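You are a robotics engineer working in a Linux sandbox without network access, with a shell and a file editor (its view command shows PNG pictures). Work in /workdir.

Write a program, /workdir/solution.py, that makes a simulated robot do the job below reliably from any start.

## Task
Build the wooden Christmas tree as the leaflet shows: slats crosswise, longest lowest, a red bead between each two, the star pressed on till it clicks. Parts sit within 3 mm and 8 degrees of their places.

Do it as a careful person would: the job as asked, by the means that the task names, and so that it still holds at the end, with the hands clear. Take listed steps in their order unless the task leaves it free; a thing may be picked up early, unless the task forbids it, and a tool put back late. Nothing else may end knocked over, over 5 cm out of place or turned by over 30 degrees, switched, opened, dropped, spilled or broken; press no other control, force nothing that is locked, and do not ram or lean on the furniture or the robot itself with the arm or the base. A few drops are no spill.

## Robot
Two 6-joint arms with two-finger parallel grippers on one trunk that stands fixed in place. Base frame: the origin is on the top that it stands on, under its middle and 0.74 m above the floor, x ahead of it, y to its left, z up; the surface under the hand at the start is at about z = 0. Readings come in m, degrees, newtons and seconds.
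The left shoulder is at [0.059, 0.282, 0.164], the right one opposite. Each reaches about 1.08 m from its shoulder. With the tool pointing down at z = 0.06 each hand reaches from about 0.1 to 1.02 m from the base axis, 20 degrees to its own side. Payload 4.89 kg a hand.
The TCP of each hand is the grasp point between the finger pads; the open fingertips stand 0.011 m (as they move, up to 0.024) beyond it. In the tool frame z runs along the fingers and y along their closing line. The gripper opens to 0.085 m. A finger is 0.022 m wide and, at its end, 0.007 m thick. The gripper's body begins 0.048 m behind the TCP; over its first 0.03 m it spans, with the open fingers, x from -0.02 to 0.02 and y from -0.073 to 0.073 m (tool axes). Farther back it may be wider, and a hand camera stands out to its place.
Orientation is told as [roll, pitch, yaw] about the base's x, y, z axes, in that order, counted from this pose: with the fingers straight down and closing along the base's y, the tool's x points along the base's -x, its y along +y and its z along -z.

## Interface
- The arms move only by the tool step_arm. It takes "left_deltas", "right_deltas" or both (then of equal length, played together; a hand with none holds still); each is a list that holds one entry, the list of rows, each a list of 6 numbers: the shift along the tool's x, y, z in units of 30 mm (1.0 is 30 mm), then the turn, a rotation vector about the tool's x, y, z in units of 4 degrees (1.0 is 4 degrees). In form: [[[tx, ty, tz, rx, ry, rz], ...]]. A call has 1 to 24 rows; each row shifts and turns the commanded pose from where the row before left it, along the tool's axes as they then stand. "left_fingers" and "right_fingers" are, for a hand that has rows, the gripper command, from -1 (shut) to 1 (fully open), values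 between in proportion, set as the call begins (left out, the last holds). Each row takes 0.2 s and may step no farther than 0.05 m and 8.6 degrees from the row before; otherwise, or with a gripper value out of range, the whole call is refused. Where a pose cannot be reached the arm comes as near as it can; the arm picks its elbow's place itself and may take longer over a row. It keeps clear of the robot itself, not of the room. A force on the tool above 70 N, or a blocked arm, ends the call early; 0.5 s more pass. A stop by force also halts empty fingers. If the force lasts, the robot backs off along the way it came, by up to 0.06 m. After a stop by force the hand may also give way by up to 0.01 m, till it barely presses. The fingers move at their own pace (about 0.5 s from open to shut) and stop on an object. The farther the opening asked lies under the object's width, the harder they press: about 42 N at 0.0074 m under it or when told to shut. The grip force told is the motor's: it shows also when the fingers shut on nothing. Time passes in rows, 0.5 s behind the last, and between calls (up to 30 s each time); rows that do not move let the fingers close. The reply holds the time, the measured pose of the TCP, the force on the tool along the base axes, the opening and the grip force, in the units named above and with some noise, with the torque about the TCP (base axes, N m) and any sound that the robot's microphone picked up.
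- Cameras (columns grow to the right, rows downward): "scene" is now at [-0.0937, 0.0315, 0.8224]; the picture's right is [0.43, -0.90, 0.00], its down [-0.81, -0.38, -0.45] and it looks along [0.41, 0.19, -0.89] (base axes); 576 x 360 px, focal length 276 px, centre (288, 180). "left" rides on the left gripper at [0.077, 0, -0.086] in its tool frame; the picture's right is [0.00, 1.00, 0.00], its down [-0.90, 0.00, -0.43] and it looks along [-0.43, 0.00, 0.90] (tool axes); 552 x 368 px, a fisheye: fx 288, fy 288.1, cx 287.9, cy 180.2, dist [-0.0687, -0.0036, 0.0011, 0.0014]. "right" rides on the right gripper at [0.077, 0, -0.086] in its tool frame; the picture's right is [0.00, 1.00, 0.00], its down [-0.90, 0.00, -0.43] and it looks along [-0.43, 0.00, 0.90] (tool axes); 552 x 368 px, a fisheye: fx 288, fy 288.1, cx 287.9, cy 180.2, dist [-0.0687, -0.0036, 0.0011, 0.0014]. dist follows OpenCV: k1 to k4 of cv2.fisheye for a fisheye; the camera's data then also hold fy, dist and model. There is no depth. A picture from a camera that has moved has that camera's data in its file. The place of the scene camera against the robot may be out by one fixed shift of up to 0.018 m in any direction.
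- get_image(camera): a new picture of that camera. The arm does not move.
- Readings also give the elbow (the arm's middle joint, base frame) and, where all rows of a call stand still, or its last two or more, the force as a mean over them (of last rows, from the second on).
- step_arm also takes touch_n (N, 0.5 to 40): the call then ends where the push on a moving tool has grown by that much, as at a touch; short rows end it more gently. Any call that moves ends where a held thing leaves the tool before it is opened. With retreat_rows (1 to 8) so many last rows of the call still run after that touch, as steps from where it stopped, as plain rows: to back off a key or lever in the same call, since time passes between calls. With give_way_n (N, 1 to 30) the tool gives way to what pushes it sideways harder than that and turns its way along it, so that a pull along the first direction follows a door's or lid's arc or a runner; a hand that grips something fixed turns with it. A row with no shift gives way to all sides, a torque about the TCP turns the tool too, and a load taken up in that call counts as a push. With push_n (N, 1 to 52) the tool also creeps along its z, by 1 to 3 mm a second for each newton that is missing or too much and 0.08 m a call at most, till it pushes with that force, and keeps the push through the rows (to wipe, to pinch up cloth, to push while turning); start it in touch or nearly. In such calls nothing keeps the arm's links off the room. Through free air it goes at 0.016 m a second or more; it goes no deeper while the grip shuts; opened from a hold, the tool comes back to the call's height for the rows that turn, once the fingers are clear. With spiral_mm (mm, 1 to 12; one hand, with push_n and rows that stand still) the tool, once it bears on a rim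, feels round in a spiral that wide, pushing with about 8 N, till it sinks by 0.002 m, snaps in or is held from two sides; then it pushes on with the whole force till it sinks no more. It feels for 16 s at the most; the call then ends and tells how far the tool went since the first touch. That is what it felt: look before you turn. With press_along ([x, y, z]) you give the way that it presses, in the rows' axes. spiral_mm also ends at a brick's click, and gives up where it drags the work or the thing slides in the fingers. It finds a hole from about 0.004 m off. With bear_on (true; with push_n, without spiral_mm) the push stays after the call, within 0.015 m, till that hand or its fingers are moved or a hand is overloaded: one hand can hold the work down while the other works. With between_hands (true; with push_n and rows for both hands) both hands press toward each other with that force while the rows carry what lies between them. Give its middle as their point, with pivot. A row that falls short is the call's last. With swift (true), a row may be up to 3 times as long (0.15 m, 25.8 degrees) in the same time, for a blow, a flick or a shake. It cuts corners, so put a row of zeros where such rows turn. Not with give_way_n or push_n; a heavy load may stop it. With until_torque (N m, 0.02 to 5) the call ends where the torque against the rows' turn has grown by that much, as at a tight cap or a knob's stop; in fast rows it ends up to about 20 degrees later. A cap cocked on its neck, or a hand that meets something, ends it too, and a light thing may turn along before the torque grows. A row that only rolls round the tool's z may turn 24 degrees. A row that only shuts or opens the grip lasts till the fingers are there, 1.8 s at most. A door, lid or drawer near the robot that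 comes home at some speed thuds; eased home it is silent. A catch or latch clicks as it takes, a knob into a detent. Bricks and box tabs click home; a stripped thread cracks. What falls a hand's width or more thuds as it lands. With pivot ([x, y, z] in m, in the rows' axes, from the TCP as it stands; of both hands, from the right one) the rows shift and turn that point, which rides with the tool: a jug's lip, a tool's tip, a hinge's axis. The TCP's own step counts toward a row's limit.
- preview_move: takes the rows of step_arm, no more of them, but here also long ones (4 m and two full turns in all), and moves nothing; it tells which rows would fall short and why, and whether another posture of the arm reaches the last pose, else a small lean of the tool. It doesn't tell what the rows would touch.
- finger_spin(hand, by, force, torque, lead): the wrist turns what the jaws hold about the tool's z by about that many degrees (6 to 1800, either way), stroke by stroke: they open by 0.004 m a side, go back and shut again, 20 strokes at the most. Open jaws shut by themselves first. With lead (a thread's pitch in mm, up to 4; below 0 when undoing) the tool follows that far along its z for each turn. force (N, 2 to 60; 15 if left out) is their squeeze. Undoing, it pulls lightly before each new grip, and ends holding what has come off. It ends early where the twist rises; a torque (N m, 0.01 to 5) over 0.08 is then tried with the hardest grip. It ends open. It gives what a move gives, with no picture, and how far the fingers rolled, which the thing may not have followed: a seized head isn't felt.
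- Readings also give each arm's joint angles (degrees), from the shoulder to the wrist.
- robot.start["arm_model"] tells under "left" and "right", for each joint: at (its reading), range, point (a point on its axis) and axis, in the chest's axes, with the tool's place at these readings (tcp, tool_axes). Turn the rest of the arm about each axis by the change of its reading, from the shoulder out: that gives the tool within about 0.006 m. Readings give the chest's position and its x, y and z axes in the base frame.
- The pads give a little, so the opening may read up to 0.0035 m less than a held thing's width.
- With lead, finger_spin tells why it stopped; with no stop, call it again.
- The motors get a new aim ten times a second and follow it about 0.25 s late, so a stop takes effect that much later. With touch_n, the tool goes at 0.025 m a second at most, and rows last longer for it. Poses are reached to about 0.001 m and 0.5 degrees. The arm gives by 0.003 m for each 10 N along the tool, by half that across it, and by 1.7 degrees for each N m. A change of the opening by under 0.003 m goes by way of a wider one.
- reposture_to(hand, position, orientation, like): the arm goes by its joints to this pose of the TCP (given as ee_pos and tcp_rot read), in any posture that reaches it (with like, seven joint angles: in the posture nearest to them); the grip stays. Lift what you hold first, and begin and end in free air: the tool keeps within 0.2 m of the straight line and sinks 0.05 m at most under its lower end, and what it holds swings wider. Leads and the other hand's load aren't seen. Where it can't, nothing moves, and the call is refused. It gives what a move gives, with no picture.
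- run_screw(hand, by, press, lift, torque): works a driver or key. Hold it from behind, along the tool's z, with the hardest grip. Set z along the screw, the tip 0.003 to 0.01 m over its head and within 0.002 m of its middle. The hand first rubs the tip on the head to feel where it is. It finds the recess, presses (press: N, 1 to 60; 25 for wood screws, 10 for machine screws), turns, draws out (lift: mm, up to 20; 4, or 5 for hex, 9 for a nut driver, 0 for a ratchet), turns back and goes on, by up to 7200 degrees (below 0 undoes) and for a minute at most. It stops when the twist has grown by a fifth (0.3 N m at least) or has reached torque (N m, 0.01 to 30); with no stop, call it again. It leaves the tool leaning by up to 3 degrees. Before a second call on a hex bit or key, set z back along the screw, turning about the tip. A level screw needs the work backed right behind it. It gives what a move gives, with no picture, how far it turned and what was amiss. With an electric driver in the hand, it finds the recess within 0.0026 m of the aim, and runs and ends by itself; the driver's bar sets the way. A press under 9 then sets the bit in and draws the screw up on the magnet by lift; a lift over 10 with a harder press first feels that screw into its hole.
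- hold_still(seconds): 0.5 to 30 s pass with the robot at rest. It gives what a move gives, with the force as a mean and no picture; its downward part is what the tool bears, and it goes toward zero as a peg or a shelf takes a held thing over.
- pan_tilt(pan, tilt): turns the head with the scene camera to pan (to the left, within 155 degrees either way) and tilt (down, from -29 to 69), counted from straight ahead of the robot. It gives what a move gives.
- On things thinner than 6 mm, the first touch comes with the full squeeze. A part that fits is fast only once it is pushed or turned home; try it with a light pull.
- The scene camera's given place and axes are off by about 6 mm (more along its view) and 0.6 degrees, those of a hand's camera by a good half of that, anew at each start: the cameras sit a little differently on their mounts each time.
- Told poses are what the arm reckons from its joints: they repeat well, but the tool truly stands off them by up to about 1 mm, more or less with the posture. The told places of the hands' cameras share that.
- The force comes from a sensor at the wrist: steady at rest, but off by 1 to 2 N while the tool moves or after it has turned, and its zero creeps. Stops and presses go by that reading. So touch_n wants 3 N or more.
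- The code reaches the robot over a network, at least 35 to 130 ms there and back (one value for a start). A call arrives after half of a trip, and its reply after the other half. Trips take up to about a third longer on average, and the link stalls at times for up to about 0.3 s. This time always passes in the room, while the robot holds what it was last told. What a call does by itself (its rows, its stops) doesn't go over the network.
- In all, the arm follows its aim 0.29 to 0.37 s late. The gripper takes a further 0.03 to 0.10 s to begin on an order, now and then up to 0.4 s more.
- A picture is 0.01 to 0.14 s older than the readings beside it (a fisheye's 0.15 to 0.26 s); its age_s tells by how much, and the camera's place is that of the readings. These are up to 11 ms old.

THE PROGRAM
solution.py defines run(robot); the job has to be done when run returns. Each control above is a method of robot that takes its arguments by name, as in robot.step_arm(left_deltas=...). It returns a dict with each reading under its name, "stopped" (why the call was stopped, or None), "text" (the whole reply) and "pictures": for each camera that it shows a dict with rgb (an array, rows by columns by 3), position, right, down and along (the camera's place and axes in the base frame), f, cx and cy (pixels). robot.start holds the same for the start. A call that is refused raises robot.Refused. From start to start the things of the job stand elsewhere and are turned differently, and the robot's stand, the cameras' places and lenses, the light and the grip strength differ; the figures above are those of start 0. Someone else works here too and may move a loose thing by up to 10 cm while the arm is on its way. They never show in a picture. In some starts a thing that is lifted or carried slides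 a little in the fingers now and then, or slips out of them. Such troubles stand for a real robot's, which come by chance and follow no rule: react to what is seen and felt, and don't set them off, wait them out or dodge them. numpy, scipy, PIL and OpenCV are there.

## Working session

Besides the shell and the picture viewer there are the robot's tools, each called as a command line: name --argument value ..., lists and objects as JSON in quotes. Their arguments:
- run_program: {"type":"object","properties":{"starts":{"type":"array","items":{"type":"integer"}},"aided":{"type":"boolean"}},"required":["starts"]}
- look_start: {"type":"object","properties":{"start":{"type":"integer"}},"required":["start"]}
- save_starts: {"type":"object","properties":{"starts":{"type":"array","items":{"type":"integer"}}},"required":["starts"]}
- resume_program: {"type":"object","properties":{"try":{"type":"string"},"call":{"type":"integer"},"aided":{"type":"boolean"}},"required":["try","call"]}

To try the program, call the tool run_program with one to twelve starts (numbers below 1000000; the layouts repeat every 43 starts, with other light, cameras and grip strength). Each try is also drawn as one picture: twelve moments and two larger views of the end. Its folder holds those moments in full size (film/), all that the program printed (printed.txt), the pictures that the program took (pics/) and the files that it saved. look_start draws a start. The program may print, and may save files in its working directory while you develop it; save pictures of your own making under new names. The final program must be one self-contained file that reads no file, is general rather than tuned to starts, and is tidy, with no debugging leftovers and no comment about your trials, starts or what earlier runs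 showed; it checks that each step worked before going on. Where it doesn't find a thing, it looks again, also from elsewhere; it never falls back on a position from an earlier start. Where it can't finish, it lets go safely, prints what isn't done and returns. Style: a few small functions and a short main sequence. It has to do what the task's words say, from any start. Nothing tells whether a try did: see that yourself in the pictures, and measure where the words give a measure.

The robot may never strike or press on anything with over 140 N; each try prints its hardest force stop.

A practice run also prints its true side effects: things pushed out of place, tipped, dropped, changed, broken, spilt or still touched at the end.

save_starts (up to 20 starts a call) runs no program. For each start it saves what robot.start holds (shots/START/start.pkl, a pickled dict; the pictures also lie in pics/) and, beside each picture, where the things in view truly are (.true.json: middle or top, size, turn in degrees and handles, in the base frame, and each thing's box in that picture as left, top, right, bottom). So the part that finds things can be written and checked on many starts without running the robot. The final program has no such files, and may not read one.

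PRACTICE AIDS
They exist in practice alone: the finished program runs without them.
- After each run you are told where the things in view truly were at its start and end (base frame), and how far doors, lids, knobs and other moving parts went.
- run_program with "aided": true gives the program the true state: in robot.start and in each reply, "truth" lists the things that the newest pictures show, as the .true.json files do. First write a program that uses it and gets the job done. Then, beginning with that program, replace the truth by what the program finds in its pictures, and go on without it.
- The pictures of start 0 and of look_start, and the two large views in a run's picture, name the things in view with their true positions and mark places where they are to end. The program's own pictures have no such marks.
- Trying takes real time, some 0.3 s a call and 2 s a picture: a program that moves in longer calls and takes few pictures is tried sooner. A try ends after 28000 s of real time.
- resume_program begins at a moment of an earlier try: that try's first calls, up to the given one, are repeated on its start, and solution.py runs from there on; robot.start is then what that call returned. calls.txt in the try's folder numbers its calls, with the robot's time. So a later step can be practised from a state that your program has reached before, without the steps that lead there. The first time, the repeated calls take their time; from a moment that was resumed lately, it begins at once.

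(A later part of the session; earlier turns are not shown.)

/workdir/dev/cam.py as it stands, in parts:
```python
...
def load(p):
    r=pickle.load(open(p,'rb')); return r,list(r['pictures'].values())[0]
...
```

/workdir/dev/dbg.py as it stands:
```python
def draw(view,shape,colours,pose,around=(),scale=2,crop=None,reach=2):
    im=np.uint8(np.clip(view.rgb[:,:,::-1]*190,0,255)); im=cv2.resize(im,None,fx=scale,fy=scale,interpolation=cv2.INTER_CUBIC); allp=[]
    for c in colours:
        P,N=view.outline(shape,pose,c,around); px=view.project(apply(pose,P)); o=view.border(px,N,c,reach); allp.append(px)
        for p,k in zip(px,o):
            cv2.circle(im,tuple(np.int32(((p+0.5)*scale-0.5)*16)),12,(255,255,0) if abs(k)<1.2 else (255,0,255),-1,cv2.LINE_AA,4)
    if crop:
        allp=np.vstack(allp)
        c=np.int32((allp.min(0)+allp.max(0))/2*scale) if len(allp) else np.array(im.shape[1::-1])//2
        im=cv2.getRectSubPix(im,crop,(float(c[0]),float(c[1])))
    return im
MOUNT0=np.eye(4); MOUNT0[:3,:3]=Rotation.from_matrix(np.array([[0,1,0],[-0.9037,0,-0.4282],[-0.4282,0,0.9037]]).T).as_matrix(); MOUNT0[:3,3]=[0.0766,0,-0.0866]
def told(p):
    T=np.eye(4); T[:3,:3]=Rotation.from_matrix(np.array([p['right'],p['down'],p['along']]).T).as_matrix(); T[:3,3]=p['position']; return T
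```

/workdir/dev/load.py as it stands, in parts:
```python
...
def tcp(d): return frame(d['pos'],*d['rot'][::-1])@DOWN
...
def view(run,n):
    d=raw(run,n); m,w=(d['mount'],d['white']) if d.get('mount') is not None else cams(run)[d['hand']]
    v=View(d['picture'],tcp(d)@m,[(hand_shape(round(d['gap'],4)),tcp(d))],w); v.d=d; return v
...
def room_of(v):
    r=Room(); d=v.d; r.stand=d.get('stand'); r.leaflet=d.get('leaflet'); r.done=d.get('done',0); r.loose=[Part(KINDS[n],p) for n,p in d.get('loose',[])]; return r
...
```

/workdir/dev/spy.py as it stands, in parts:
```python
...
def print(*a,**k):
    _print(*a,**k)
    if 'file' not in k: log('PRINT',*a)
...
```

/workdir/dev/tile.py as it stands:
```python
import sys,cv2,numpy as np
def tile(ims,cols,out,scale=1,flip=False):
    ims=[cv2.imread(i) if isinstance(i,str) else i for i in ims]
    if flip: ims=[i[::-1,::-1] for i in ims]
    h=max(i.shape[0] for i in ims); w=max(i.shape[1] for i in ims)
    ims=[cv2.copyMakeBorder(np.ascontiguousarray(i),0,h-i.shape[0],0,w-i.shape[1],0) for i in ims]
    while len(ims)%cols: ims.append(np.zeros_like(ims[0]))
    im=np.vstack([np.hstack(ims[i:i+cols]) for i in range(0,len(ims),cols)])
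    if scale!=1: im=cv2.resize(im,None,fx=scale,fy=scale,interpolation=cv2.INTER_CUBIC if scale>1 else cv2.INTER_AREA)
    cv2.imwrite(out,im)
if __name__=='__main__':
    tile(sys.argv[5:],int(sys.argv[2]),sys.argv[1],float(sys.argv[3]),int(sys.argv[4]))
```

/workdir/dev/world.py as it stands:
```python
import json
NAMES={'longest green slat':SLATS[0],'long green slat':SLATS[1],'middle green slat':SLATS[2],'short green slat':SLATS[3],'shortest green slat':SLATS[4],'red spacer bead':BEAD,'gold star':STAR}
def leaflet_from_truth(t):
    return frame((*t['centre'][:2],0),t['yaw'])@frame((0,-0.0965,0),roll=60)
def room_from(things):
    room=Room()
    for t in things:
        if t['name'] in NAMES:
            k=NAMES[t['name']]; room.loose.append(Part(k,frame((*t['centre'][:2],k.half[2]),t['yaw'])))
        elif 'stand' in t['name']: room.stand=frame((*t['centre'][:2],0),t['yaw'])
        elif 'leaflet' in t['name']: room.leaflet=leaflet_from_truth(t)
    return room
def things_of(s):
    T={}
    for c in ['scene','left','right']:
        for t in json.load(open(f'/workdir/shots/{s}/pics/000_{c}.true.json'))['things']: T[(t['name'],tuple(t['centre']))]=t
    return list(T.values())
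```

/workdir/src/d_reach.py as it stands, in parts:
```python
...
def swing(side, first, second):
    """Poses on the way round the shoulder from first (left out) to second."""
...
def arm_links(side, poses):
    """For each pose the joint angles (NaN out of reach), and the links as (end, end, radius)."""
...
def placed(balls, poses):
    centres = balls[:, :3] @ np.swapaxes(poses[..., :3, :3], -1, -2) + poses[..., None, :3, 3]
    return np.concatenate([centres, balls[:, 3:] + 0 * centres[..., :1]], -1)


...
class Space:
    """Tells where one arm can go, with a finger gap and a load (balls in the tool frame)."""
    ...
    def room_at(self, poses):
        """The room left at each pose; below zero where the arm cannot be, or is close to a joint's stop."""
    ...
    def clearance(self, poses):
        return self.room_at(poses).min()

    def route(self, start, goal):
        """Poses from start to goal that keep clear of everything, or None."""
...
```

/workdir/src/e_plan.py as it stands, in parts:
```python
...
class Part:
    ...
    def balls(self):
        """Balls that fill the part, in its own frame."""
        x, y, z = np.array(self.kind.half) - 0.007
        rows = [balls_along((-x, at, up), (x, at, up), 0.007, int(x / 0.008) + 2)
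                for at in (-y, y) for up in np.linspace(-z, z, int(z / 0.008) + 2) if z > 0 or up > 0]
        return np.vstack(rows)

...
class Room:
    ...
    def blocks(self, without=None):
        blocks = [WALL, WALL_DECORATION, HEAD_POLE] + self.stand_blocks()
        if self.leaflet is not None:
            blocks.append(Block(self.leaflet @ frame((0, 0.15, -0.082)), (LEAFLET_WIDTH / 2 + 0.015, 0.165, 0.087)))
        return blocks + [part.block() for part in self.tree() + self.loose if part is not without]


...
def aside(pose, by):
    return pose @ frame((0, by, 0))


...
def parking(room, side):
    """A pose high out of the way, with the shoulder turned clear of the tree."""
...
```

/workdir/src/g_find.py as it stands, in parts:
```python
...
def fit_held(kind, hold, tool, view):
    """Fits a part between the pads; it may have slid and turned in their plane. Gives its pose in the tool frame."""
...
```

```bash
cd /workdir && cat src/c_vision.py src/g_find.py; cat dev/build.sh; cat dev/load.py; cat dev/ed.py
```

```text
# ---------------------------------------------------------------- seeing

def ramp(value, low, high):
    return np.clip((value - low) / (high - low), 0, 1)


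def likeness(colour, rgb):
    """How much pixels look like a colour, from 0 to 1. The bare table is (1, 1, 1)."""
    r, g, b = np.moveaxis(rgb + 0.03, -1, 0)
    if colour == "green":
        return ramp(g / np.maximum(r, b), 1.06, 1.26)
    if colour == "red":
        return ramp(r / g, 1.1, 1.24) * ramp(r * b / g ** 2, 1.07, 1.21)
    if colour == "gold":
        return ramp(g / b, 1.14, 1.38) * ramp(g / b + r, 1.6, 2.2) * ramp(r / g, 0.8, 0.9) * ramp(r / g, 2.0, 1.7)
    if colour == "post":
        return ramp(r / b, 1.35, 1.6) * ramp(r / g, 1.75, 1.5) * ramp(r / g, 1.1, 1.2) * ramp(g / b, 2.2, 1.8)
    if colour == "log":
        return ramp(r / b, 1.08, 1.18) * ramp(r / g, 1.22, 1.14) * ramp(g, 0.35, 0.6)
    return ramp(g, 0.95, 0.45)


class View:
    """One picture of a hand camera; near has the shapes and poses of what rides along in front of it."""

    def __init__(self, picture, camera, near, white):
        self.camera, self.near, self.distortion = camera, near, picture["dist"]
        self.focal, self.centre = np.array([picture["f"], picture["fy"]]), np.array([picture["cx"], picture["cy"]]) - 0.5
        self.rgb = (cv2.GaussianBlur(picture["rgb"].astype(np.float32), (0, 0), 0.6) / white).astype(np.float32)
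        self.lit = cv2.erode(np.uint8(self.off_axis(np.stack(np.indices(self.rgb.shape[:2])[::-1], -1)) < 0.93),
                             np.ones((5, 5)), borderValue=0)

    def off_axis(self, pixels):
        return np.linalg.norm(self.centred(pixels), axis=-1)

    def centred(self, pixels):
        return (pixels - self.centre) / self.focal

    def bend(self, angle):
        return 1 + sum(k * angle ** (2 * n + 2) for n, k in enumerate(self.distortion))

    def project(self, points):
        local = apply(inverse(self.camera), points)
        angle = np.arctan2(np.linalg.norm(local[..., :2], axis=-1), local[..., 2])[..., None]
        flat = unit(local[..., :2]) * angle * self.bend(np.minimum(angle, 1.5))
        return flat * self.focal + self.centre

    def rays(self, pixels):
        radius = angle = self.off_axis(pixels)[..., None]
        for _ in range(5):
            angle = radius / self.bend(angle)
        return np.concatenate([unit(self.centred(pixels)) * np.sin(angle), np.cos(angle)], -1) @ self.camera[:3, :3].T

    def on_level(self, pixels, z):
        rays, origin = self.rays(pixels), self.camera[:3, 3]
        return origin + rays * ((z - origin[2]) / np.minimum(rays[..., 2], -1e-3))[..., None]

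    def sample(self, image, pixels):
        pixels = np.float32(pixels)
        return cv2.remap(image, pixels[..., 0], pixels[..., 1], cv2.INTER_LINEAR)

    def shows(self, pixels):
        return self.sample(self.lit, pixels[None])[0] > 0 if len(pixels) else np.zeros(0, bool)

    def cover(self, scene):
        """For each pixel, how high the things reach that fill it; 0 where there is none."""
        heights = np.zeros(self.lit.shape, np.float32)
        pieces = [apply(pose, solid.marks()[0]) for shape, pose in scene for solid in shape]
        for points in sorted(pieces, key=lambda points: points[:, 2].max()):
            cv2.fillConvexPoly(heights, cv2.convexHull(np.int32(self.project(points) * 8)), points[:, 2].max(), shift=3)
        return cv2.dilate(heights, np.ones((5, 5)))

    def votes(self, colour, points, around):
        """For each point up to 1 if it shows in the colour, down to -1 if in another, and 0 if known things hide it."""
        alike = [([solid for solid in shape if solid.colour == colour], pose) for shape, pose in around]
        votes = (2 * cv2.dilate(likeness(colour, self.rgb), np.ones((3, 3))) - 1) * self.lit
        votes[self.cover(self.near + alike) > 0] = 0
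        pixels = self.project(points)
        return self.sample(np.float32(votes), pixels) * (self.sample(self.cover(around), pixels) < points[..., 2])

    def first_hit(self, rays, scene):
        """For each ray, the colour that it meets first and the number of that thing in the scene."""
        nearest, owner = np.full(len(rays), np.inf), np.full(len(rays), -1)
        colour = np.full(len(rays), "", "U5")
        for number, (shape, pose) in enumerate(scene):
            origin, local = apply(inverse(pose), self.camera[:3, 3]), rays @ pose[:3, :3]
            for solid in shape:
                distance = solid.distance_along(origin, local)
                closer = distance < nearest
                nearest[closer], colour[closer], owner[closer] = distance[closer], solid.colour, number
        return colour, owner

    def outline(self, shape, pose, colour, around):
        """The shape's edge points that should show as a border of the colour, and their outward normals."""
        marks = [solid.marks() for solid in shape if solid.colour == colour]
        points, tangents = (np.vstack(column) for column in zip(*marks))
        keep = self.shows(self.project(apply(pose, points)))
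        points, tangents = points[keep], tangents[keep]
        place = apply(pose, points)
        sight = place - self.camera[:3, 3]
        aside = 2e-5 * unit(np.cross(sight, tangents @ pose[:3, :3].T))
        scene = [(shape, pose), *self.near, *around]
        (left, left_of), (right, right_of) = (self.first_hit(unit(sight + k * aside), scene) for k in (1, -1))
        on_left = (left == colour) & (left_of == 0) & (right != colour)
        on_right = (right == colour) & (right_of == 0) & (left != colour)
        keep = (on_left | on_right) & ~np.isin(np.where(on_left, right, left), ("vague", "pad"))
        along = unit(self.project(place + 1e-4 * tangents @ pose[:3, :3].T) - self.project(place))
        normals = along[:, ::-1] * (1, -1)
        outward = self.project(place + aside * np.where(on_left, -1, 1)[:, None]) - self.project(place)
        return points[keep], (normals * np.sign((normals * outward).sum(1))[:, None])[keep]

    def border(self, pixels, normals, colour, reach):
        """How far along each normal the colour really ends, in pixels; NaN where it is not seen to."""
        if not len(pixels):
            return np.zeros(0)
        steps = np.arange(-reach - 2.5, reach + 2.75, 0.5)
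        probes = pixels[:, None] + steps[:, None] * normals[:, None]
        strip = self.sample(self.rgb, probes)
        like = likeness(colour, strip)
        slope = np.linalg.norm(strip[:, 2:] - strip[:, :-2], axis=-1)[:, 3:-3]
        drop = (like[:, :-8] - like[:, 8:]) * (self.sample(self.lit, probes)[:, 4:-4] > 0)
        before, here, after = slope[:, :-2], slope[:, 1:-1], slope[:, 2:]
        steps, drop = steps[5:-5], drop[:, 1:-1]
        score = (here >= before) * (here > after) * (drop > 0.25) * drop * np.sqrt(here) / (1 + 2 * (steps / reach) ** 2)
        best = np.arange(len(pixels)), score.argmax(1)
        between_steps = 0.25 * (after - before)[best] / np.maximum((2 * here - before - after)[best], 1e-6)
        return np.where(score[best] > 0.04, steps[best[1]] + between_steps, np.nan)


def fit(shape, colours, pose, views, leeway, around=(), reaches=(12, 6, 3, 2), judge=np.min):
    """Moves a shape till its outline lies on the borders in the pictures.

    Leeway is how far it is likely to be off, along and about its own axes. Gives the pose and
    the share of the outline that was found, for the axis on which that is least.
    """
    leeway, colours = np.array(leeway, float), sorted({solid.colour for solid in shape} & set(colours))
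    nudges = np.diag(leeway)[leeway > 0]
    state = np.zeros(len(nudges))

    def places(marks, trial):
        at = pose @ twist(trial @ nudges)
        return np.concatenate([dot(view.project(apply(at, points)), normals)[:, 0] for view, _, points, normals in marks])

    for reach in reaches:
        now = pose @ twist(state @ nudges)
        marks = [(view, colour, *view.outline(shape, now, colour, around)) for view in views for colour in colours]
        expected = places(marks, state)
        seen = expected + np.concatenate([view.border(view.project(apply(now, points)), normals, colour, reach)
                                          for view, colour, points, normals in marks])
        if np.isfinite(seen).sum() < 8:
            return now, 0.0
        slopes = np.array([places(marks, state + step) - expected for step in 1e-3 * np.eye(len(state))]) * 1e3
        for _ in range(5):
            miss = np.nan_to_num(places(marks, state) - seen, nan=1e6)
            weighted = slopes * 0.2 / (1 + (miss / (0.3 * reach)) ** 2)
            state -= np.linalg.solve(weighted @ slopes.T + np.eye(len(state)), weighted @ miss + state)
    found = np.abs(slopes) @ (1 / (1 + (miss / 1.5) ** 2)) / (np.abs(slopes).sum(1) + 1e-9)
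    return pose @ twist(state @ nudges), judge(found)


# ---------------------------------------------------------------- finding the things

CELL = 0.003
TABLE = np.stack(np.meshgrid(np.arange(-0.06, 0.74, CELL), np.arange(-0.66, 0.86, CELL), indexing="ij"), -1)


def overhead(views, colour, z, around=(), table=TABLE):
    """A map of the level at height z, or one for each of several, with the mean vote of the views that see each spot."""
    points = np.vstack([np.dstack([table, np.full(table.shape[:2], level)]) for level in np.ravel(z)])
    votes = np.array([view.votes(colour, points, around) for view in views])
    return np.float32(votes.sum(0) / np.maximum((votes != 0).sum(0), 1)).reshape(*np.shape(z), *table.shape[:2])


def stencil(solids, pose):
    """The cells that the solids cover, seen from above."""
    corners_of = [apply(pose, solid.corners)[:, 1::-1] / CELL for solid in solids]
    middle = int(np.abs(np.vstack(corners_of)).max()) + 1
    cells = np.zeros((8 * middle + 4, 8 * middle + 4), np.float32)
    for points in corners_of:
        cv2.fillConvexPoly(cells, cv2.convexHull(np.int32(4 * (points + middle) + 2)), 1)
    return cv2.resize(cells, None, fx=0.25, fy=0.25, interpolation=cv2.INTER_AREA)


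def agreement(votes, cells):
    """For each spot of a map, the mean vote under a stencil laid there."""
    return cv2.filter2D(votes, -1, cells / cells.sum(), borderType=cv2.BORDER_CONSTANT)


def peak(scores):
    return np.unravel_index(scores.argmax(), scores.shape)


def find_stand(views, room):
    """The pose of the stand with what is built on it, or None."""
    shape, yaws = room.tree_shape(), range(0, 180 if room.done else 90, 15)
    post = cv2.blur(overhead(views, "post", (0.19, 0.2, 0.21)).mean(0), (3, 3))
    tops = [(solid, overhead(views, solid.colour, solid.corners[:, 2].max()))
            for solid in shape if solid.colour in ("log", "green")]
    scores = np.array([post + sum(agreement(votes, stencil([solid], frame(yaw=yaw))) for solid, votes in tops)
                       for yaw in yaws])
    turn, *cell = peak(scores)
    pose = frame((*TABLE[tuple(cell)], 0), yaws[turn])
    pose, found = fit(shape, ["log", "post", "green"], pose, views, (0.005, 0.005, 0, 0, 0, 10), reaches=(6, 3, 2))
    if not room.done:
        fits = [fit(shape, ["post"], pose @ frame(yaw=yaw), views, (0.002, 0.002, 0, 0, 0, 10), reaches=(4, 2, 2))
                for yaw in yaws]
        pose, found = max(fits, key=lambda result: result[1])
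    return pose if found > 0.4 else None


def fit_post(views, room):
    """Fits the head of the post in pictures from close by. Till a slat shows its turn, every turn is tried."""
    place, tree = (*room.stand[:2, 3], 0), [part.body() for part in room.tree()]
    fits = [fit(POST_HEAD, ["post"], frame(place, yaw_of(room.stand) + turn), views,
                (0.005, 0.005, 0.001, 0, 0, 5), tree, (20, 10, 5, 3, 2), judge=lambda found: found[:2].min())
            for turn in ((0,) if room.done else range(-40, 50, 10))]
    return max(fits, key=lambda result: result[1])


def landmarks(views):
    """Points in space at which sight lines to the same mark in two pictures meet."""
    sift, points = cv2.SIFT_create(contrastThreshold=0.02), [np.zeros((0, 3))]
    marks = [sift.detectAndCompute(np.uint8(np.clip(170 * view.rgb.mean(2), 0, 255)),
                                   view.lit * (view.cover(view.near) == 0)) for view in views]
    for (first, (spots, looks)), (second, (other_spots, other_looks)) in itertools.combinations(zip(views, marks), 2):
        if looks is None or other_looks is None:
            continue
        pairs = cv2.BFMatcher(crossCheck=True).match(looks, other_looks)
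        one = first.rays(np.array([spots[pair.queryIdx].pt for pair in pairs]))
        two = second.rays(np.array([other_spots[pair.trainIdx].pt for pair in pairs]))
        base, across = second.camera[:3, 3] - first.camera[:3, 3], np.cross(one, two)
        depth = dot(np.cross(base, two), across) / (dot(across, across) + 1e-9)
        meet = (np.abs(unit(across) @ base) < 0.004) & (depth[:, 0] > 0.1)
        points.append((first.camera[:3, 3] + depth * one)[meet])
    return np.vstack(points)


def find_leaflet(views):
    """The leaning board, from the marks printed on it; the origin is the middle of its lower edge."""
    points = landmarks(views)
    points = points[(points[:, 2] > 0.02) & (points[:, 2] < 0.28) & (np.abs(points[:, 0] - 0.5) < 0.25)]
    best, sheet = None, []
    for yaw in range(-135, -45):
        lean = frame(yaw=yaw, roll=90 - LEAFLET_LEAN)
        depth = points @ lean[:3, 2]
        flush = np.abs(depth - depth[:, None]) < 0.004
        if len(points) and flush.sum(1).max() > len(sheet):
            best, sheet = lean, points[flush[flush.sum(1).argmax()]] @ lean[:3, :3]
    if len(sheet) < 15:
        return None
    middle, depth = np.percentile(sheet[:, 0], 96) - 0.175, np.median(sheet[:, 2])
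    return best @ frame((middle, -depth * best[2, 2] / best[2, 1], depth))


def rests(kind, fallen):
    """The poses in which a part may stand on the table, or lie fallen, at every turn that looks different."""
    if not fallen:
        return [frame(kind.half[2] * UP, yaw) for yaw in range(0, 1 if kind is BEAD else 180, 5)]
    if kind is BEAD:
        return [frame(BEAD_WIDTH / 2 * UP, yaw, roll=90) for yaw in range(0, 180, 15)]
    return [frame(0.011 * UP, yaw, roll=96) for yaw in range(0, 360, 12)] if kind is STAR else []


def spotted(views, guesses, around):
    """Lays each guess on every spot of the table, and gives the parts that explain the most of their colour."""
    levels = {z: overhead(views, guesses[0].kind.colour, z, around) for z in {guess.pose[2, 3] for guess in guesses}}
    gain, choice = np.zeros(TABLE.shape[:2]), np.zeros(TABLE.shape[:2], int)
    for number, guess in enumerate(guesses):
        cells = stencil([solid for solid in guess.kind.shape if solid.colour == guess.kind.colour], guess.pose)
        score = agreement(levels[guess.pose[2, 3]], cells) * cells.sum()
        better = score > np.maximum(gain, 0.35 * cells.sum())
        gain[better], choice[better] = score[better], number
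    while gain.max() > 0:
        guess = guesses[choice[peak(gain)]]
        part = Part(guess.kind, shifted(guess.pose, (*TABLE[peak(gain)], 0)))
        spots = np.dstack([TABLE, 0 * TABLE + (part.pose[2, 3], 0.012)]).reshape(-1, 1, 4)
        gain[gap_to_blocks(spots, [part.block()]).reshape(gain.shape) < 0] = 0
        yield part


def fit_lying(part, views, around, reaches, rise=0.0, lean=0.0, judge=np.min):
    """Fits a loose part that may have slid and turned, and be higher or lean by about so much."""
    level = frame(part.pose[:3, 3])
    lying = inverse(level) @ part.pose
    turn = 0 if part.kind is BEAD and part.upright() else 10
    pose, found = fit(moved(part.kind.shape, lying), [part.kind.colour], level, views,
                      (0.01, 0.01, rise, lean, lean, turn), around, reaches, judge)
    return Part(part.kind, pose @ lying), found


def fit_held(kind, hold, tool, view):
    """Fits a part between the pads; it may have slid and turned in their plane. Gives its pose in the tool frame."""
    middle = frame(hold[:3, 3])
    turned = inverse(middle) @ hold
    pose, found = fit(moved(kind.shape, turned), [kind.colour], tool @ middle, [view],
                      (0.004, 0.0004, 0.004, 0.3, 5, 0.3), reaches=(24, 12, 6, 3, 2))
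    return inverse(tool) @ pose @ turned, found


def find_parts(views, around, colours=("green", "red", "gold")):
    """The loose parts on the table, the plainest first."""
    fits, parts = [], []
    for colour, fallen in itertools.product(colours, (False, True)):
        guesses = [Part(kind, rest) for kind in (*SLATS, BEAD, STAR) if kind.colour == colour for rest in rests(kind, fallen)]
        fits += [fit_lying(part, views, around, (6, 3, 2)) for part in spotted(views, guesses, around)]
    for part, found in sorted(fits, key=lambda result: -result[1]):
        if found > 0.33 and gap_to_blocks(np.array([[[*part.pose[:3, 3], 0.005]]]), [p.block() for p in parts]) > 0:
            parts.append(part)
    return parts


def lies_on_table(part, views, around):
    """Tells whether the views bear out that a part is as low as it was taken to be."""
    seen, found = fit_lying(part, views, around, (8, 6, 3, 2), 0.012, 12, np.mean)
    return found > 0.5 and (seen.points() - part.points())[:, 2].max() < 0.013


def spotted_in_space(votes, kind, turns):
    """Tries a part at all places and heights in each turn, and gives the three that fill the most of its colour."""
    cell, rim = 2 * CELL, 25
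    votes = np.pad(votes, rim, constant_values=-1)
    places = np.argwhere(ndimage.uniform_filter(votes, 3) > 0.2)
    if len(places) and turns:
        places, strides = places[::len(places) // 1500 + 1], np.array(votes.strides) // votes.itemsize
        body = np.vstack([0.8 * solid.marks()[0] for solid in kind.shape if solid.colour == kind.colour])
        off_hole = frame((-0.35 * kind.half[0], 0, 0))
        poses = [frame(-turn[:3, 3]) @ turn @ off_hole for turn in turns]
        offsets = [np.int64(np.rint(apply(pose, body[::len(body) // 60 + 1]) / cell)) @ strides for pose in poses]
        scores = np.array([votes.take(np.add.outer(places @ strides, each), mode="clip").mean(1) for each in offsets])
        for best in np.argsort(-scores.max(1))[:3]:
            if scores[best].max() > 0.15:
                at = (places[scores[best].argmax()] - rim) * cell + (*TABLE[0, 0], cell / 2)
                yield Part(kind, shifted(poses[best], at))


def find_stray(views, kind, around):
    """A part of this kind that may rest on or against something else, or None. Level poses are favoured."""
    votes = overhead(views, kind.colour, np.arange(0.5, 44) * 2 * CELL, around, TABLE[::2, ::2]).transpose(1, 2, 0).copy()
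    families = [(rests(kind, fallen), 0) for fallen in (False, True)]
    families += [([frame(yaw=yaw, pitch=pitch, roll=roll) for yaw in range(0, 360, 10) for pitch in range(-84, 90, 12)], 12)
                 for roll in range(0, 360, 30)]
    best, most = None, 0.4
    for turns, lean in families:
        for guess in spotted_in_space(votes, kind, turns):
            part, found = fit_lying(guess, views, around, (12, 6, 3, 2), 0.012, lean, np.mean)
            found -= 0.05 * bool(lean)
            if found > most:
                best, most = part, found
    return best


def find_strays(views, room):
    """Those of the missing parts that are to be seen anywhere, the lowest first."""
    strays = []
    for kind in room.missing():
        strays += filter(None, [find_stray(views, kind, room.fixtures() + [part.body() for part in room.loose + strays])])
    return sorted(strays, key=lambda part: part.pose[2, 3])
#!/bin/bash
cd /workdir; if [ "$1" = final ]; then cat src/[a-y]_*.py > solution.py; else cat src/[a-y]_*.py dev/spy.py "$@" > solution.py; fi; python -m py_compile solution.py && rm -rf __pycache__
import sys,glob,pickle,time,os; sys.path.insert(0,'/workdir/dev')
for f in sorted(glob.glob('/workdir/src/[a-y]_*.py'))+['/workdir/dev/world.py','/workdir/dev/dbg.py']: exec(compile(open(f).read(),f,'exec'))
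from tile import tile
np.set_printoptions(suppress=True,precision=2,linewidth=200)
KINDS={k.name:k for k in STEPS}
def raw(run,n): return pickle.load(open(glob.glob(f'/workdir/runs/{run}/v{n:03d}*.pkl')[0],'rb'))
def tcp(d): return frame(d['pos'],*d['rot'][::-1])@DOWN
def calib(pics,gap,white):
    hs=moved(hand_shape(round(gap,4)),inverse(CAMERA_MOUNT))
    T,q=fit(hs,['pad'],np.eye(4),[View(p,np.eye(4),[],white) for p in pics],[.002]*3+[.3]*3,reaches=(20,10,5,3,2))
    return CAMERA_MOUNT@inverse(T)
_c={}
def cams(run):
    if run not in _c:
        ds=[pickle.load(open(f,'rb')) for f in sorted(glob.glob(f'/workdir/runs/{run}/v*survey.pkl'))[:6]]; r={}
        for h in('left','right'):
            P=[d for d in ds if d['hand']==h]
            if P[-1].get('mount') is not None: r[h]=(P[-1]['mount'],P[-1]['white']); continue
            w=np.median(P[0]['picture']['rgb'][30:220,120:440].reshape(-1,3),axis=0); r[h]=(calib([p['picture'] for p in P[:2]],P[0]['gap'],w),w)
        _c[run]=r
    return _c[run]
def view(run,n):
    d=raw(run,n); m,w=(d['mount'],d['white']) if d.get('mount') is not None else cams(run)[d['hand']]
    v=View(d['picture'],tcp(d)@m,[(hand_shape(round(d['gap'],4)),tcp(d))],w); v.d=d; return v
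def surveys(run,first=1,count=6): return [view(run,n) for n in range(first,first+count) if glob.glob(f'/workdir/runs/{run}/v{n:03d}*survey.pkl')]
def room_of(v):
    r=Room(); d=v.d; r.stand=d.get('stand'); r.leaflet=d.get('leaflet'); r.done=d.get('done',0); r.loose=[Part(KINDS[n],p) for n,p in d.get('loose',[])]; return r
def truth_things(vs): return list({(t['name'],tuple(np.round(t['centre'],3))):t for v in vs for t in v.d['truth']}.values())
def truth_room(vs): return room_from(truth_things(vs))
def picture(v): return v.d['picture']['rgb'][:,:,::-1]
RUNS=[f'007_start{s}' for s in [0,2,3,4,5,6,7,8,9,10,11,12]]+['006_start1']
def survey_sets(run):
    """picture numbers of each survey, split where the first lookout recurs"""
    sets=[]; last=-9
    for f in sorted(glob.glob(f'/workdir/runs/{run}/v*survey.pkl')):
        n=int(os.path.basename(f)[1:4]); d=pickle.load(open(f,'rb'))
        if n!=last+1 or (d['hand']=='right' and np.linalg.norm(np.array(d['pos'][:2])-(0.38,-0.25))<0.01): sets.append([])
        sets[-1].append(n); last=n
    return sets
def loose_truth(vs,stand):
    T={}
    for t in truth_things(vs):
        if t['name'] in NAMES and np.linalg.norm(np.array(t['centre'][:2])-stand[:2,3])>0.008:
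            k=[q for q in T if q[0]==t['name'] and np.linalg.norm(np.array(q[1])-t['centre'])<0.01]
            T[k[0] if k else (t['name'],tuple(t['centre']))]=t
    return list(T.values())
def sub(p,*pairs):
    s=open(p).read()
    for a,b in pairs:
        assert s.count(a)==1,(p,a,s.count(a))
        s=s.replace(a,b)
    open(p,'w').write(s)
def cut(p,a,b,new):
    s=open(p).read(); i=s.index(a); j=s.index(b,i) if b else len(s); open(p,'w').write(s[:i]+new+s[j:])
A,B,C,D,P,F,G,H=[__import__('glob').glob('/workdir/src/%s_*.py'%c)[0] for c in 'abcdefgh']
```

```bash
cd /workdir && cat dev/spy.py; ls runs | tail -30; for s in 43 44 45 46 47 48 49 50 51 52 53 54; do echo == $s; head -4 runs/018_start$s/log.txt | cut -c1-220; done; ls shots
```

```text
import pickle, sys, time as _time
np.set_printoptions(suppress=True, precision=1, linewidth=250)
LOG=open('log.txt','w')
def log(*a): print(*a,file=LOG,flush=True)
MM=np.array([1000]*3+[1]*3)
def _chain(n=2):
    f=sys._getframe(n); out=[]
    while f and f.f_code.co_name not in('run','_run'):
        if f.f_code.co_name not in('move','slide','look','wrapper','next_move','feel','<listcomp>'): out.append(f.f_code.co_name)
        f=f.f_back
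    return out
class Spy:
    def __init__(s, r): s.r=r; s.start=r.start; s.n=0; s.calls=0; s.read=r.start; s.Refused=r.Refused; s.truth=None; s.seen={}
    def step_arm(s, **k):
        h='left' if 'left_deltas' in k else 'right'; s.calls+=1
        try: r=s.r.step_arm(**k)
        except s.r.Refused as e: log('REFUSED',e); raise
        s.read=r
        extra={a:b for a,b in r.items() if not a.startswith(('left','right','chest','head','text','truth','time','stopped','pictures'))}
        st=(r['stopped'] or '').replace('the force on the tool changed by as much as was asked; the commanded pose','TOUCH').replace('stopped in row','')[:150]
        log('  #%d %.0fs %s %s n=%d %s p%s r%s F%s g%.1f %s %s'%(s.calls,r['time'],h[0],_chain()[0],len(k[h+'_deltas'][0]),' '.join('%s=%.2g'%(a.split('_')[-1] if 'fing' in a else a,b) for a,b in k.items() if isinstance(b,(int,float))),np.array(r[h+'_ee_pos'])*1000,np.round(r[h+'_tcp_rot']).astype(int),np.array(r[h+'_ft_force']),1000*r[h+'_finger_gap'],st,extra or ''))
        if 'push_n' in k: log('     TEXT',' | '.join(l for l in r['text'].split('\n') if not l.startswith(('left','right','chest','head','time')))[:400])
        return r
    def get_image(s, camera):
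        r=s.r.get_image(camera=camera); s.n+=1; s.calls+=1; s.truth=r.get('truth'); tag=_chain()[0].replace('look_round','survey'); arm=[a for a in B.arms.values() if a.name==camera][0]
        pickle.dump(dict(picture=r['pictures'][camera],truth=s.truth,hand=camera,pos=s.read[camera+'_ee_pos'],rot=s.read[camera+'_tcp_rot'],gap=s.read[camera+'_finger_gap'],tag=tag,
            mount=arm.mount,white=arm.white,hold=arm.hold,load=arm.load and arm.load.kind.name,stand=B.room.stand,leaflet=B.room.leaflet,done=B.room.done,loose=[(p.kind.name,p.pose) for p in B.room.loose]),open('v%03d_%d_%s.pkl'%(s.n,B.room.done,tag),'wb'))
        if tag=='survey': s.seen.update({(t['name'],tuple(np.round(t['centre'],2))):t for t in s.truth or []})
        log('  #%d picture v%03d %s'%(s.calls,s.n,tag))
        return r
def _err(name,pose):
    c=[t for t in SPY.truth or [] if t['name'].replace('green ','').replace('red spacer ','').replace('gold ','').replace('log tree ','')==name]
    if not c: return ''
    t=min(c,key=lambda t:np.linalg.norm(np.array(t['centre'])-pose[:3,3])); e=(pose[:3,3]-t['centre'])*1000; per=90 if name=='stand' else 180
    return 'ERR %s yaw %.1f tilt %.1f/%s'%(e[:2] if name=='stand' else e,0 if name=='bead' else (yaw_of(pose)-t['yaw']+per/2)%per-per/2,np.degrees(np.arccos(min(abs(pose[2,2]),1))),t['tilt'])
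_fit=fit
def fit(shape,colours,pose,views,*a,**k):
    p,q=_fit(shape,colours,pose,views,*a,**k); c=_chain()
    if c[0] in('calibrate','sits'): log('     FIT',c[0],between(pose,p)*MM,'q%.2f'%q,_err('stand',p) if c[0]=='sight_post' else _err(STEPS[min(B.room.done,9)].name,p) if c[0]=='sits' else '')
    return p,q
_fp=fit_post
def fit_post(views,room):
    p,q=_fp(views,room); log('     FIT sight_post',between(room.stand,p)*MM,'q%.2f'%q,_err('stand',p)); return p,q
_fl=fit_lying
def fit_lying(part,*a):
    p,q=_fl(part,*a)
    if 'sight_part' in _chain(): log('     FIT lying',part.kind.name,between(part.pose,p.pose)*MM,'q%.2f'%q,_err(part.kind.name,p.pose))
    return p,q
_fh=fit_held
def fit_held(kind,hold,tool,view):
    p,q=_fh(kind,hold,tool,view); log('     FIT held',between(hold,p)*MM,'q%.2f'%q,_err(kind.name,tool@p)); return p,q
_sv=Builder.survey
def _survey(s):
    t=_time.process_time(); _sv(s); r=s.room
    log('SURVEY %.0fs stand'%(_time.process_time()-t),r.stand[:2,3]*1000,round(yaw_of(r.stand)),'leaflet',r.leaflet is not None and r.leaflet[:2,3]*1000,'; '.join('%s %s %d%s'%(p.kind.name,(p.pose[:3,3]*1000).round(),yaw_of(p.pose),'' if p.upright() else ' FALLEN') for p in r.loose))
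    if r.done: log('TRUTH','; '.join('%s %s y%d t%d'%(t['name'].replace('green ','').replace('red spacer ',''),(np.array(t['centre'])*1000).round(),t['yaw'],t['tilt']) for t in SPY.seen.values() if np.linalg.norm(np.array(t['centre'][:2])-r.stand[:2,3])>0.006 and 'leaflet' not in t['name']))
    SPY.seen={}
Builder.survey=_survey
_fe=Builder.go_to_part
def _fetch(s,arm,plan):
    log('STEP',s.room.done,plan.part.kind.name,arm.name,'RELAY %s'%(plan.spot[:2,3]*1000) if plan.spot is not None else '','open %.0f'%(1000*plan.grip.opening),'polar',to_polar(plan.side,plan.grip.pose)*[1,1000,1000,1,1,1],'grip',(inverse(plan.part.pose)@plan.grip.pose)[:3,3]*1000); return _fe(s,arm,plan)
Builder.go_to_part=_fetch
_lo=Builder.lower
def _lower(s,arm,down):
    r=_lo(s,arm,down); log('     LOWERED',r,(arm.pose-down)[:3,3]*1000); return r
Builder.lower=_lower
_bi=Builder.__init__
def _init(s,r):
    global B; B=s; _bi(s,r)
Builder.__init__=_init
_print=print
def print(*a,**k):
    _print(*a,**k)
    if 'file' not in k: log('PRINT',*a)
_run=run
def run(robot):
    global SPY; SPY=Spy(robot); _run(SPY)
013_start19
013_start3
013_start7
013_start8
013_start9
014_start19
015_start1
015_start10
015_start13
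015_start19
015_start2
015_start3
015_start4
015_start5
015_start6
015_start9
016_start13
017_start13
018_start43
018_start44
018_start45
018_start46
018_start47
018_start48
018_start49
018_start50
018_start51
018_start52
018_start53
018_start54
== 43
  #1 2s r rise n=5  p[ 514.3 -281.8  399.9] r[0 0 0] F[-0.2  0.3 -1.4] g85.3  
  #2 4s l rise n=5  p[512.7 281.9 400.1] r[0 0 0] F[ 0.6 -0.9  0.5] g85.3  
  #3 8s l travel n=18  p[468.5 282.2 773.3] r[  0 -60   0] F[-0.7  0.8 -0.2] g85.3  
  #4 10s r travel n=6  p[ 379.8 -250.2  399.6] r[ 0 10  0] F[ 1.3 -0.2  0. ] g85.3  
== 44
  #1 1s r rise n=2  p[ 577.6 -293.1  399.5] r[0 0 0] F[-1.  -0.9 -0.3] g85.2  
  #2 3s l rise n=4  p[615.3 191.1 399.7] r[0 0 0] F[-0.2 -0.3 -0.5] g85.2  
  #3 8s l travel n=22  p[441.2 220.9 773.2] r[  0 -60  -9] F[ 0.   0.7 -1. ] g85.2  
  #4 11s r travel n=11  p[ 380.1 -250.   400.2] r[ 0 10  0] F[ 0.1 -0.9 -0.3] g85.2  
== 45
  #1 1s r rise n=3  p[468.1 -78.6 399.6] r[0 0 0] F[-1.   0.  -0.6] g85.3  
  #2 2s l rise n=2  p[450.  335.  399.8] r[0 0 0] F[-0.3  0.1  0.1] g85.3  
  #3 6s l travel n=17  p[483.4 339.4 773. ] r[  0 -60   7] F[-2.1  1.1 -1.7] g85.3  
  #4 10s r travel n=13  p[ 379.8 -249.3  400.6] r[ 0 10  0] F[ 0.1 -0.4  0.5] g85.3  
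== 46
  #1 2s r rise n=4  p[ 637.6 -321.4  399.9] r[0 0 0] F[-0.1  0.4  0. ] g85.3  
  #2 3s l rise n=3  p[604.8 195.2 400.2] r[0 0 0] F[-0.3  0.4  0. ] g85.3  
  #3 8s l travel n=21  p[442.8 222.3 772.5] r[  0 -60  -9] F[ 1.9 -1.8  0.2] g85.3  
PRINT Setback: the right arm has no clear way.
== 47
  #1 2s r rise n=5  p[ 511.6 -230.9  399.7] r[0 0 0] F[ 0.   0.  -0.2] g85.1  
  #2 3s l rise n=4  p[589.4 356.7 399.8] r[0 0 0] F[-0.3 -0.7  0.1] g85.1  
  #3 8s l travel n=20  p[483.6 342.8 772.8] r[  0 -60   8] F[ 0.9 -0.7 -2.1] g85.1  
  #4 9s r travel n=5  p[ 379.7 -250.4  400. ] r[ 0 10  0] F[-0.5  0.5 -0.4] g85.1  
== 48
  #1 1s r rise n=2  p[ 539.6 -153.3  400.2] r[0 0 0] F[ 0.   0.  -0.3] g85.2  
  #2 3s l rise n=5  p[588.7 231.3 399.7] r[0 0 0] F[0.1 0.7 0.7] g85.2  
  #3 8s l travel n=20  p[454.6 245.  773.4] r[  0 -60  -6] F[-0.1 -1.5  2.5] g85.2  
  #4 11s r travel n=14  p[ 379.8 -250.5  400.5] r[ 0 10  0] F[ 0.1  0.  -0.5] g85.2  
== 49
  #1 1s r rise n=2  p[ 537.2 -160.9  399.2] r[0 0 0] F[-0.2  0.2  0. ] g85.2  
  #2 2s l rise n=2  p[567.4 246.  400.4] r[0 0 0] F[-0.1  0.  -0.2] g85.2  
  #3 7s l travel n=20  p[458.1 254.5 772.9] r[  0 -60  -5] F[ 0.9 -1.8 -2.2] g85.2  
  #4 10s r travel n=9  p[ 379.8 -249.8  400.3] r[ 0 10  0] F[-0.2 -0.4  0.1] g85.2  
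== 50
  #1 2s r rise n=5  p[ 686.  -286.8  399.7] r[0 0 0] F[-1.2 -0.4 -0.5] g85.1  
  #2 3s l rise n=3  p[514.6 223.1 399.8] r[0 0 0] F[ 0.4  0.6 -0.3] g85.1  
  #3 8s l travel n=19  p[447.4 232.3 773.5] r[  0 -60  -8] F[0.6 0.3 1.3] g85.1  
PRINT Setback: the right arm has no clear way.
== 51
  #1 1s r rise n=2  p[ 614.3 -415.6  399.6] r[0 0 0] F[ 0.1  0.3 -0.2] g85.1  
  #2 3s l rise n=5  p[533.4 172.1 400.3] r[0 0 0] F[-0.1 -0.2 -0.2] g85.1  
  #3 8s l travel n=20  p[428.7 196.7 773.5] r[  0 -60 -13] F[ 0.1 -1.1  0.1] g85.1  
PRINT Setback: the right arm has no clear way.
== 52
  #1 2s r rise n=5  p[ 651.9 -334.6  400.2] r[0 0 0] F[-0.5 -0.3 -0.9] g85.3  
  #2 4s l rise n=5  p[665.3 205.7 399.6] r[0 0 0] F[-0.2  0.4 -0.4] g85.3  
  #3 9s l travel n=24  p[448.7 234.6 773.4] r[  0 -60  -7] F[0.4 0.2 0.6] g85.3  
  #4 10s l travel n=2  p[448.6 234.7 773.4] r[  0 -60  -7] F[0.3 0.3 0.5] g85.3  
== 53
  #1 2s r rise n=4  p[ 516.6 -219.3  400.6] r[0 0 0] F[ 0.4 -0.2  0.2] g85.1  
  #2 3s l rise n=3  p[603.5 217.3 400.2] r[0 0 0] F[ 0.5 -0.2 -0.3] g85.1  
  #3 8s l travel n=21  p[449.9 235.7 773. ] r[  0 -60  -7] F[-3.   0.3  1.3] g85.1  
  #4 10s r travel n=6  p[ 379.6 -250.4  400. ] r[ 0 10  0] F[ 0.9  0.4 -0.1] g85.1  
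== 54
  #1 1s r rise n=2  p[ 546.2 -128.7  399.8] r[0 0 0] F[0.2 0.2 0. ] g85.2  
  #2 2s l rise n=2  p[493.2 266.9 400. ] r[0 0 0] F[-0.7  0.2  0. ] g85.2  
  #3 7s l travel n=18  p[463.8 268.2 773.3] r[  0 -60  -2] F[-1.  -4.3  0.7] g85.2  
  #4 10s r travel n=15  p[ 379.7 -249.7  400.4] r[ 0 10  0] F[0.7 0.4 0. ] g85.2  
0
1
10
11
12
13
14
15
16
17
18
19
2
3
4
5
6
7
8
9
```

```bash
cd /workdir && grep -n -B12 -A6 "no clear way" runs/018_start45/log.txt | cut -c1-200 | head -60
```

```text
270-  #198 picture v051 sight_part
271-     FIT lying shortest slat [-1.8 -2.7  0.   0.   0.   0.1] q0.91 ERR [-0.1 -0.  -0.5] yaw -0.3 tilt 0.0/0
272-  #199 478s r pick_up n=22 touch_n=6 p[ 424.4 -208.7   27.4] r[  0 -20  58] F[-0.6 -0.8 -0.7] g46.8  
273-  #200 picture v052 sight_part
274-     FIT lying shortest slat [0.5 0.  0.  0.  0.  0.1] q0.88 ERR [ 0.1  0.4 -0.5] yaw -0.2 tilt 0.0/0
275-  #201 479s r pick_up n=1 touch_n=6 p[ 425.3 -208.3   27.6] r[  0 -20  58] F[-0.2  0.5  0.3] g46.8  
276-  #202 481s r set_fingers n=3 fingers=-1 p[ 425.2 -208.3   27.6] r[  0 -20  58] F[0.1 0.  0.1] g35.9  
277-  #203 483s r pick_up n=8  p[ 405.1 -240.4  130.6] r[  0 -20  58] F[-0.7  0.2  0.2] g35.9  
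278-  #204 488s r travel n=24  p[413.4 -58.5 319.7] r[  0 -20  44] F[0.3 0.2 0.3] g35.9  
279-  #205 494s r travel n=23  p[231.8 156.6 276.9] r[  0 -20  29] F[-0.4  0.6 -0.1] g35.9  
280-  #206 picture v053 sight_load
281-     FIT held [ 1.3  0.  -0.5 -0.  -0.   0. ] q0.91 ERR [ 0.8  0.9 -0.6] yaw -0.4 tilt 0.3/0
282:PRINT Setback: the right arm has no clear way.
283-  #207 500s r travel n=24  p[446.2 -85.7 320.5] r[  0 -20  38] F[0.1 0.5 0. ] g35.9  
284-  #208 504s r travel n=20  p[ 455.7 -245.1  135.3] r[  0 -20  45] F[-0.9  0.8  0.1] g35.9  
285-  #209 picture v054 sight_load
286-     FIT held [ 0.8 -0.  -0.5 -0.  -0.2  0. ] q0.83 ERR [ 1.3  1.4 -0.7] yaw -0.0 tilt 0.3/0
287-  #210 509s r put_down n=22 touch_n=6 p[ 482.4 -218.4   36.6] r[  0 -20  45] F[-0.1 -0.4 -0.2] g35.9  
288-  #211 512s r put_down n=14 touch_n=4 p[ 482.7 -218.1   27.5] r[  0 -20  45] F[0.3 0.2 0.2] g35.9  12 (right hand): TOUCH now lies on the row's line, as far along as the tool got 
--
311-  #231 picture v060 sight_part
312-     FIT lying shortest slat [-2.  -3.6  0.   0.   0.   0.4] q0.92 ERR [-0.9 -1.5 -0.5] yaw -0.1 tilt 0.0/0
313-  #232 567s r pick_up n=22 touch_n=6 p[ 483.  -220.5   26.7] r[  0 -20  45] F[-0.7 -0.7 -0.3] g47.3  
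314-  #233 picture v061 sight_part
315-     FIT lying shortest slat [2.  0.4 0.  0.  0.  0.1] q0.94 ERR [ 0.3  0.2 -0.5] yaw 0.1 tilt 0.0/0
316-  #234 568s r pick_up n=2 touch_n=6 p[ 483.5 -218.2   26.5] r[  0 -20  45] F[ 0.2 -0.2 -0.1] g47.3  
317-  #235 570s r set_fingers n=3 fingers=-1 p[ 483.9 -218.1   26.4] r[  0 -20  45] F[ 0.4  0.3 -0.3] g35.9  
318-  #236 572s r pick_up n=8  p[ 457.5 -244.8  130.1] r[  0 -20  45] F[-0.8  0.3 -0.9] g35.9  
319-  #237 577s r travel n=24  p[425.9 -30.4 320.1] r[  0 -20  37] F[-1.   0.6 -0.5] g35.9  
320-  #238 582s r travel n=20  p[230.6 161.2 277.2] r[  0 -20  30] F[-0.1  0.2 -0.5] g35.9  
321-  #239 picture v062 sight_load
322-     FIT held [ 1.2  0.   0.2 -0.  -0.2  0. ] q0.88 ERR [ 1.4  0.8 -1.7] yaw -0.4 tilt 0.2/0
323:PRINT Setback: the right arm has no clear way.
324-  #240 588s r travel n=24  p[ 455.4 -176.6  290.3] r[  0 -20 -45] F[-1.  -0.3 -0.3] g35.9  
325-  #241 590s r travel n=5  p[ 455.  -176.2  135.3] r[  0 -20 -45] F[-1.   1.3 -0.3] g35.9  
326-  #242 picture v063 sight_load
327-     FIT held [ 0.7  0.  -0.4 -0.  -0.3  0. ] q0.97 ERR [ 1.4 -1.5 -1. ] yaw 0.0 tilt 0.4/0
328-  #243 595s r put_down n=22 touch_n=6 p[ 481.2 -202.8   36.7] r[  0 -20 -45] F[-0.7 -0.5  0. ] g35.9  
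329-  #244 598s r put_down n=14 touch_n=4 p[ 481.7 -202.5   26.4] r[  0 -20 -45] F[ 0.1 -0.2 -0.9] g35.9  14 (right hand): TOUCH now lies on the row's line, as far along as the tool got 
```

```bash
cd /workdir && cat > dev/u20.py <<'E'
exec(open('/workdir/dev/load.py').read())
v=view('018_start45',53); room=room_of(v); d=v.d
part=[p for p in room.loose if p.kind.name==d['load']][0]
t=tcp(d); hold,_=fit_held(part.kind,d['hold'],t,v)
for h in (d['hold'],hold):
    sp=Space(-1,room.blocks(part),parking(room,1),d['gap'],placed(part.balls(),h))
    over=aside(t,0.05)
    for by in (-0.11,-0.08,-0.05,0,0.05,0.08,0.11):
        g=aside(over,by); print(by, round(1000*sp.clearance([g]),1), sp.route(t,g) is not None, arm_links(-1,g[None])[0])
    print([round(1000*x,1) for x in sp.room_at(swing(-1,t,aside(over,0.05)))])
E
OMP_NUM_THREADS=1 python dev/u20.py
```

```text
-0.11 29.8 True [[ 59.81   1.72 105.14 124.02 100.44  29.58]]
-0.08 16.0 True [[ 62.73   4.72 101.84 123.18 101.29  32.43]]
-0.05 6.0 True [[ 65.43   7.77  98.29 122.15 102.05  35.08]]
0 1.5 True [[ 69.48  13.01  91.81 120.04 103.14  39.07]]
0.05 14.4 False [[ 73.04  18.45  84.55 117.38 104.05  42.61]]
0.08 23.3 False [[ 74.97  21.85  79.75 115.51 104.52  44.54]]
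0.11 -2.9 False [[ 76.76  25.37  74.59 113.4  104.95  46.34]]
[np.float64(3.9), np.float64(3.1), np.float64(3.8), np.float64(5.9), np.float64(9.4), np.float64(14.4)]
-0.11 29.8 True [[ 59.81   1.72 105.14 124.02 100.44  29.58]]
-0.08 16.0 True [[ 62.73   4.72 101.84 123.18 101.29  32.43]]
-0.05 6.0 True [[ 65.43   7.77  98.29 122.15 102.05  35.08]]
0 1.5 True [[ 69.48  13.01  91.81 120.04 103.14  39.07]]
0.05 14.4 False [[ 73.04  18.45  84.55 117.38 104.05  42.61]]
0.08 23.3 False [[ 74.97  21.85  79.75 115.51 104.52  44.54]]
0.11 -2.9 False [[ 76.76  25.37  74.59 113.4  104.95  46.34]]
[np.float64(3.9), np.float64(3.1), np.float64(3.8), np.float64(5.9), np.float64(9.4), np.float64(14.4)]
```

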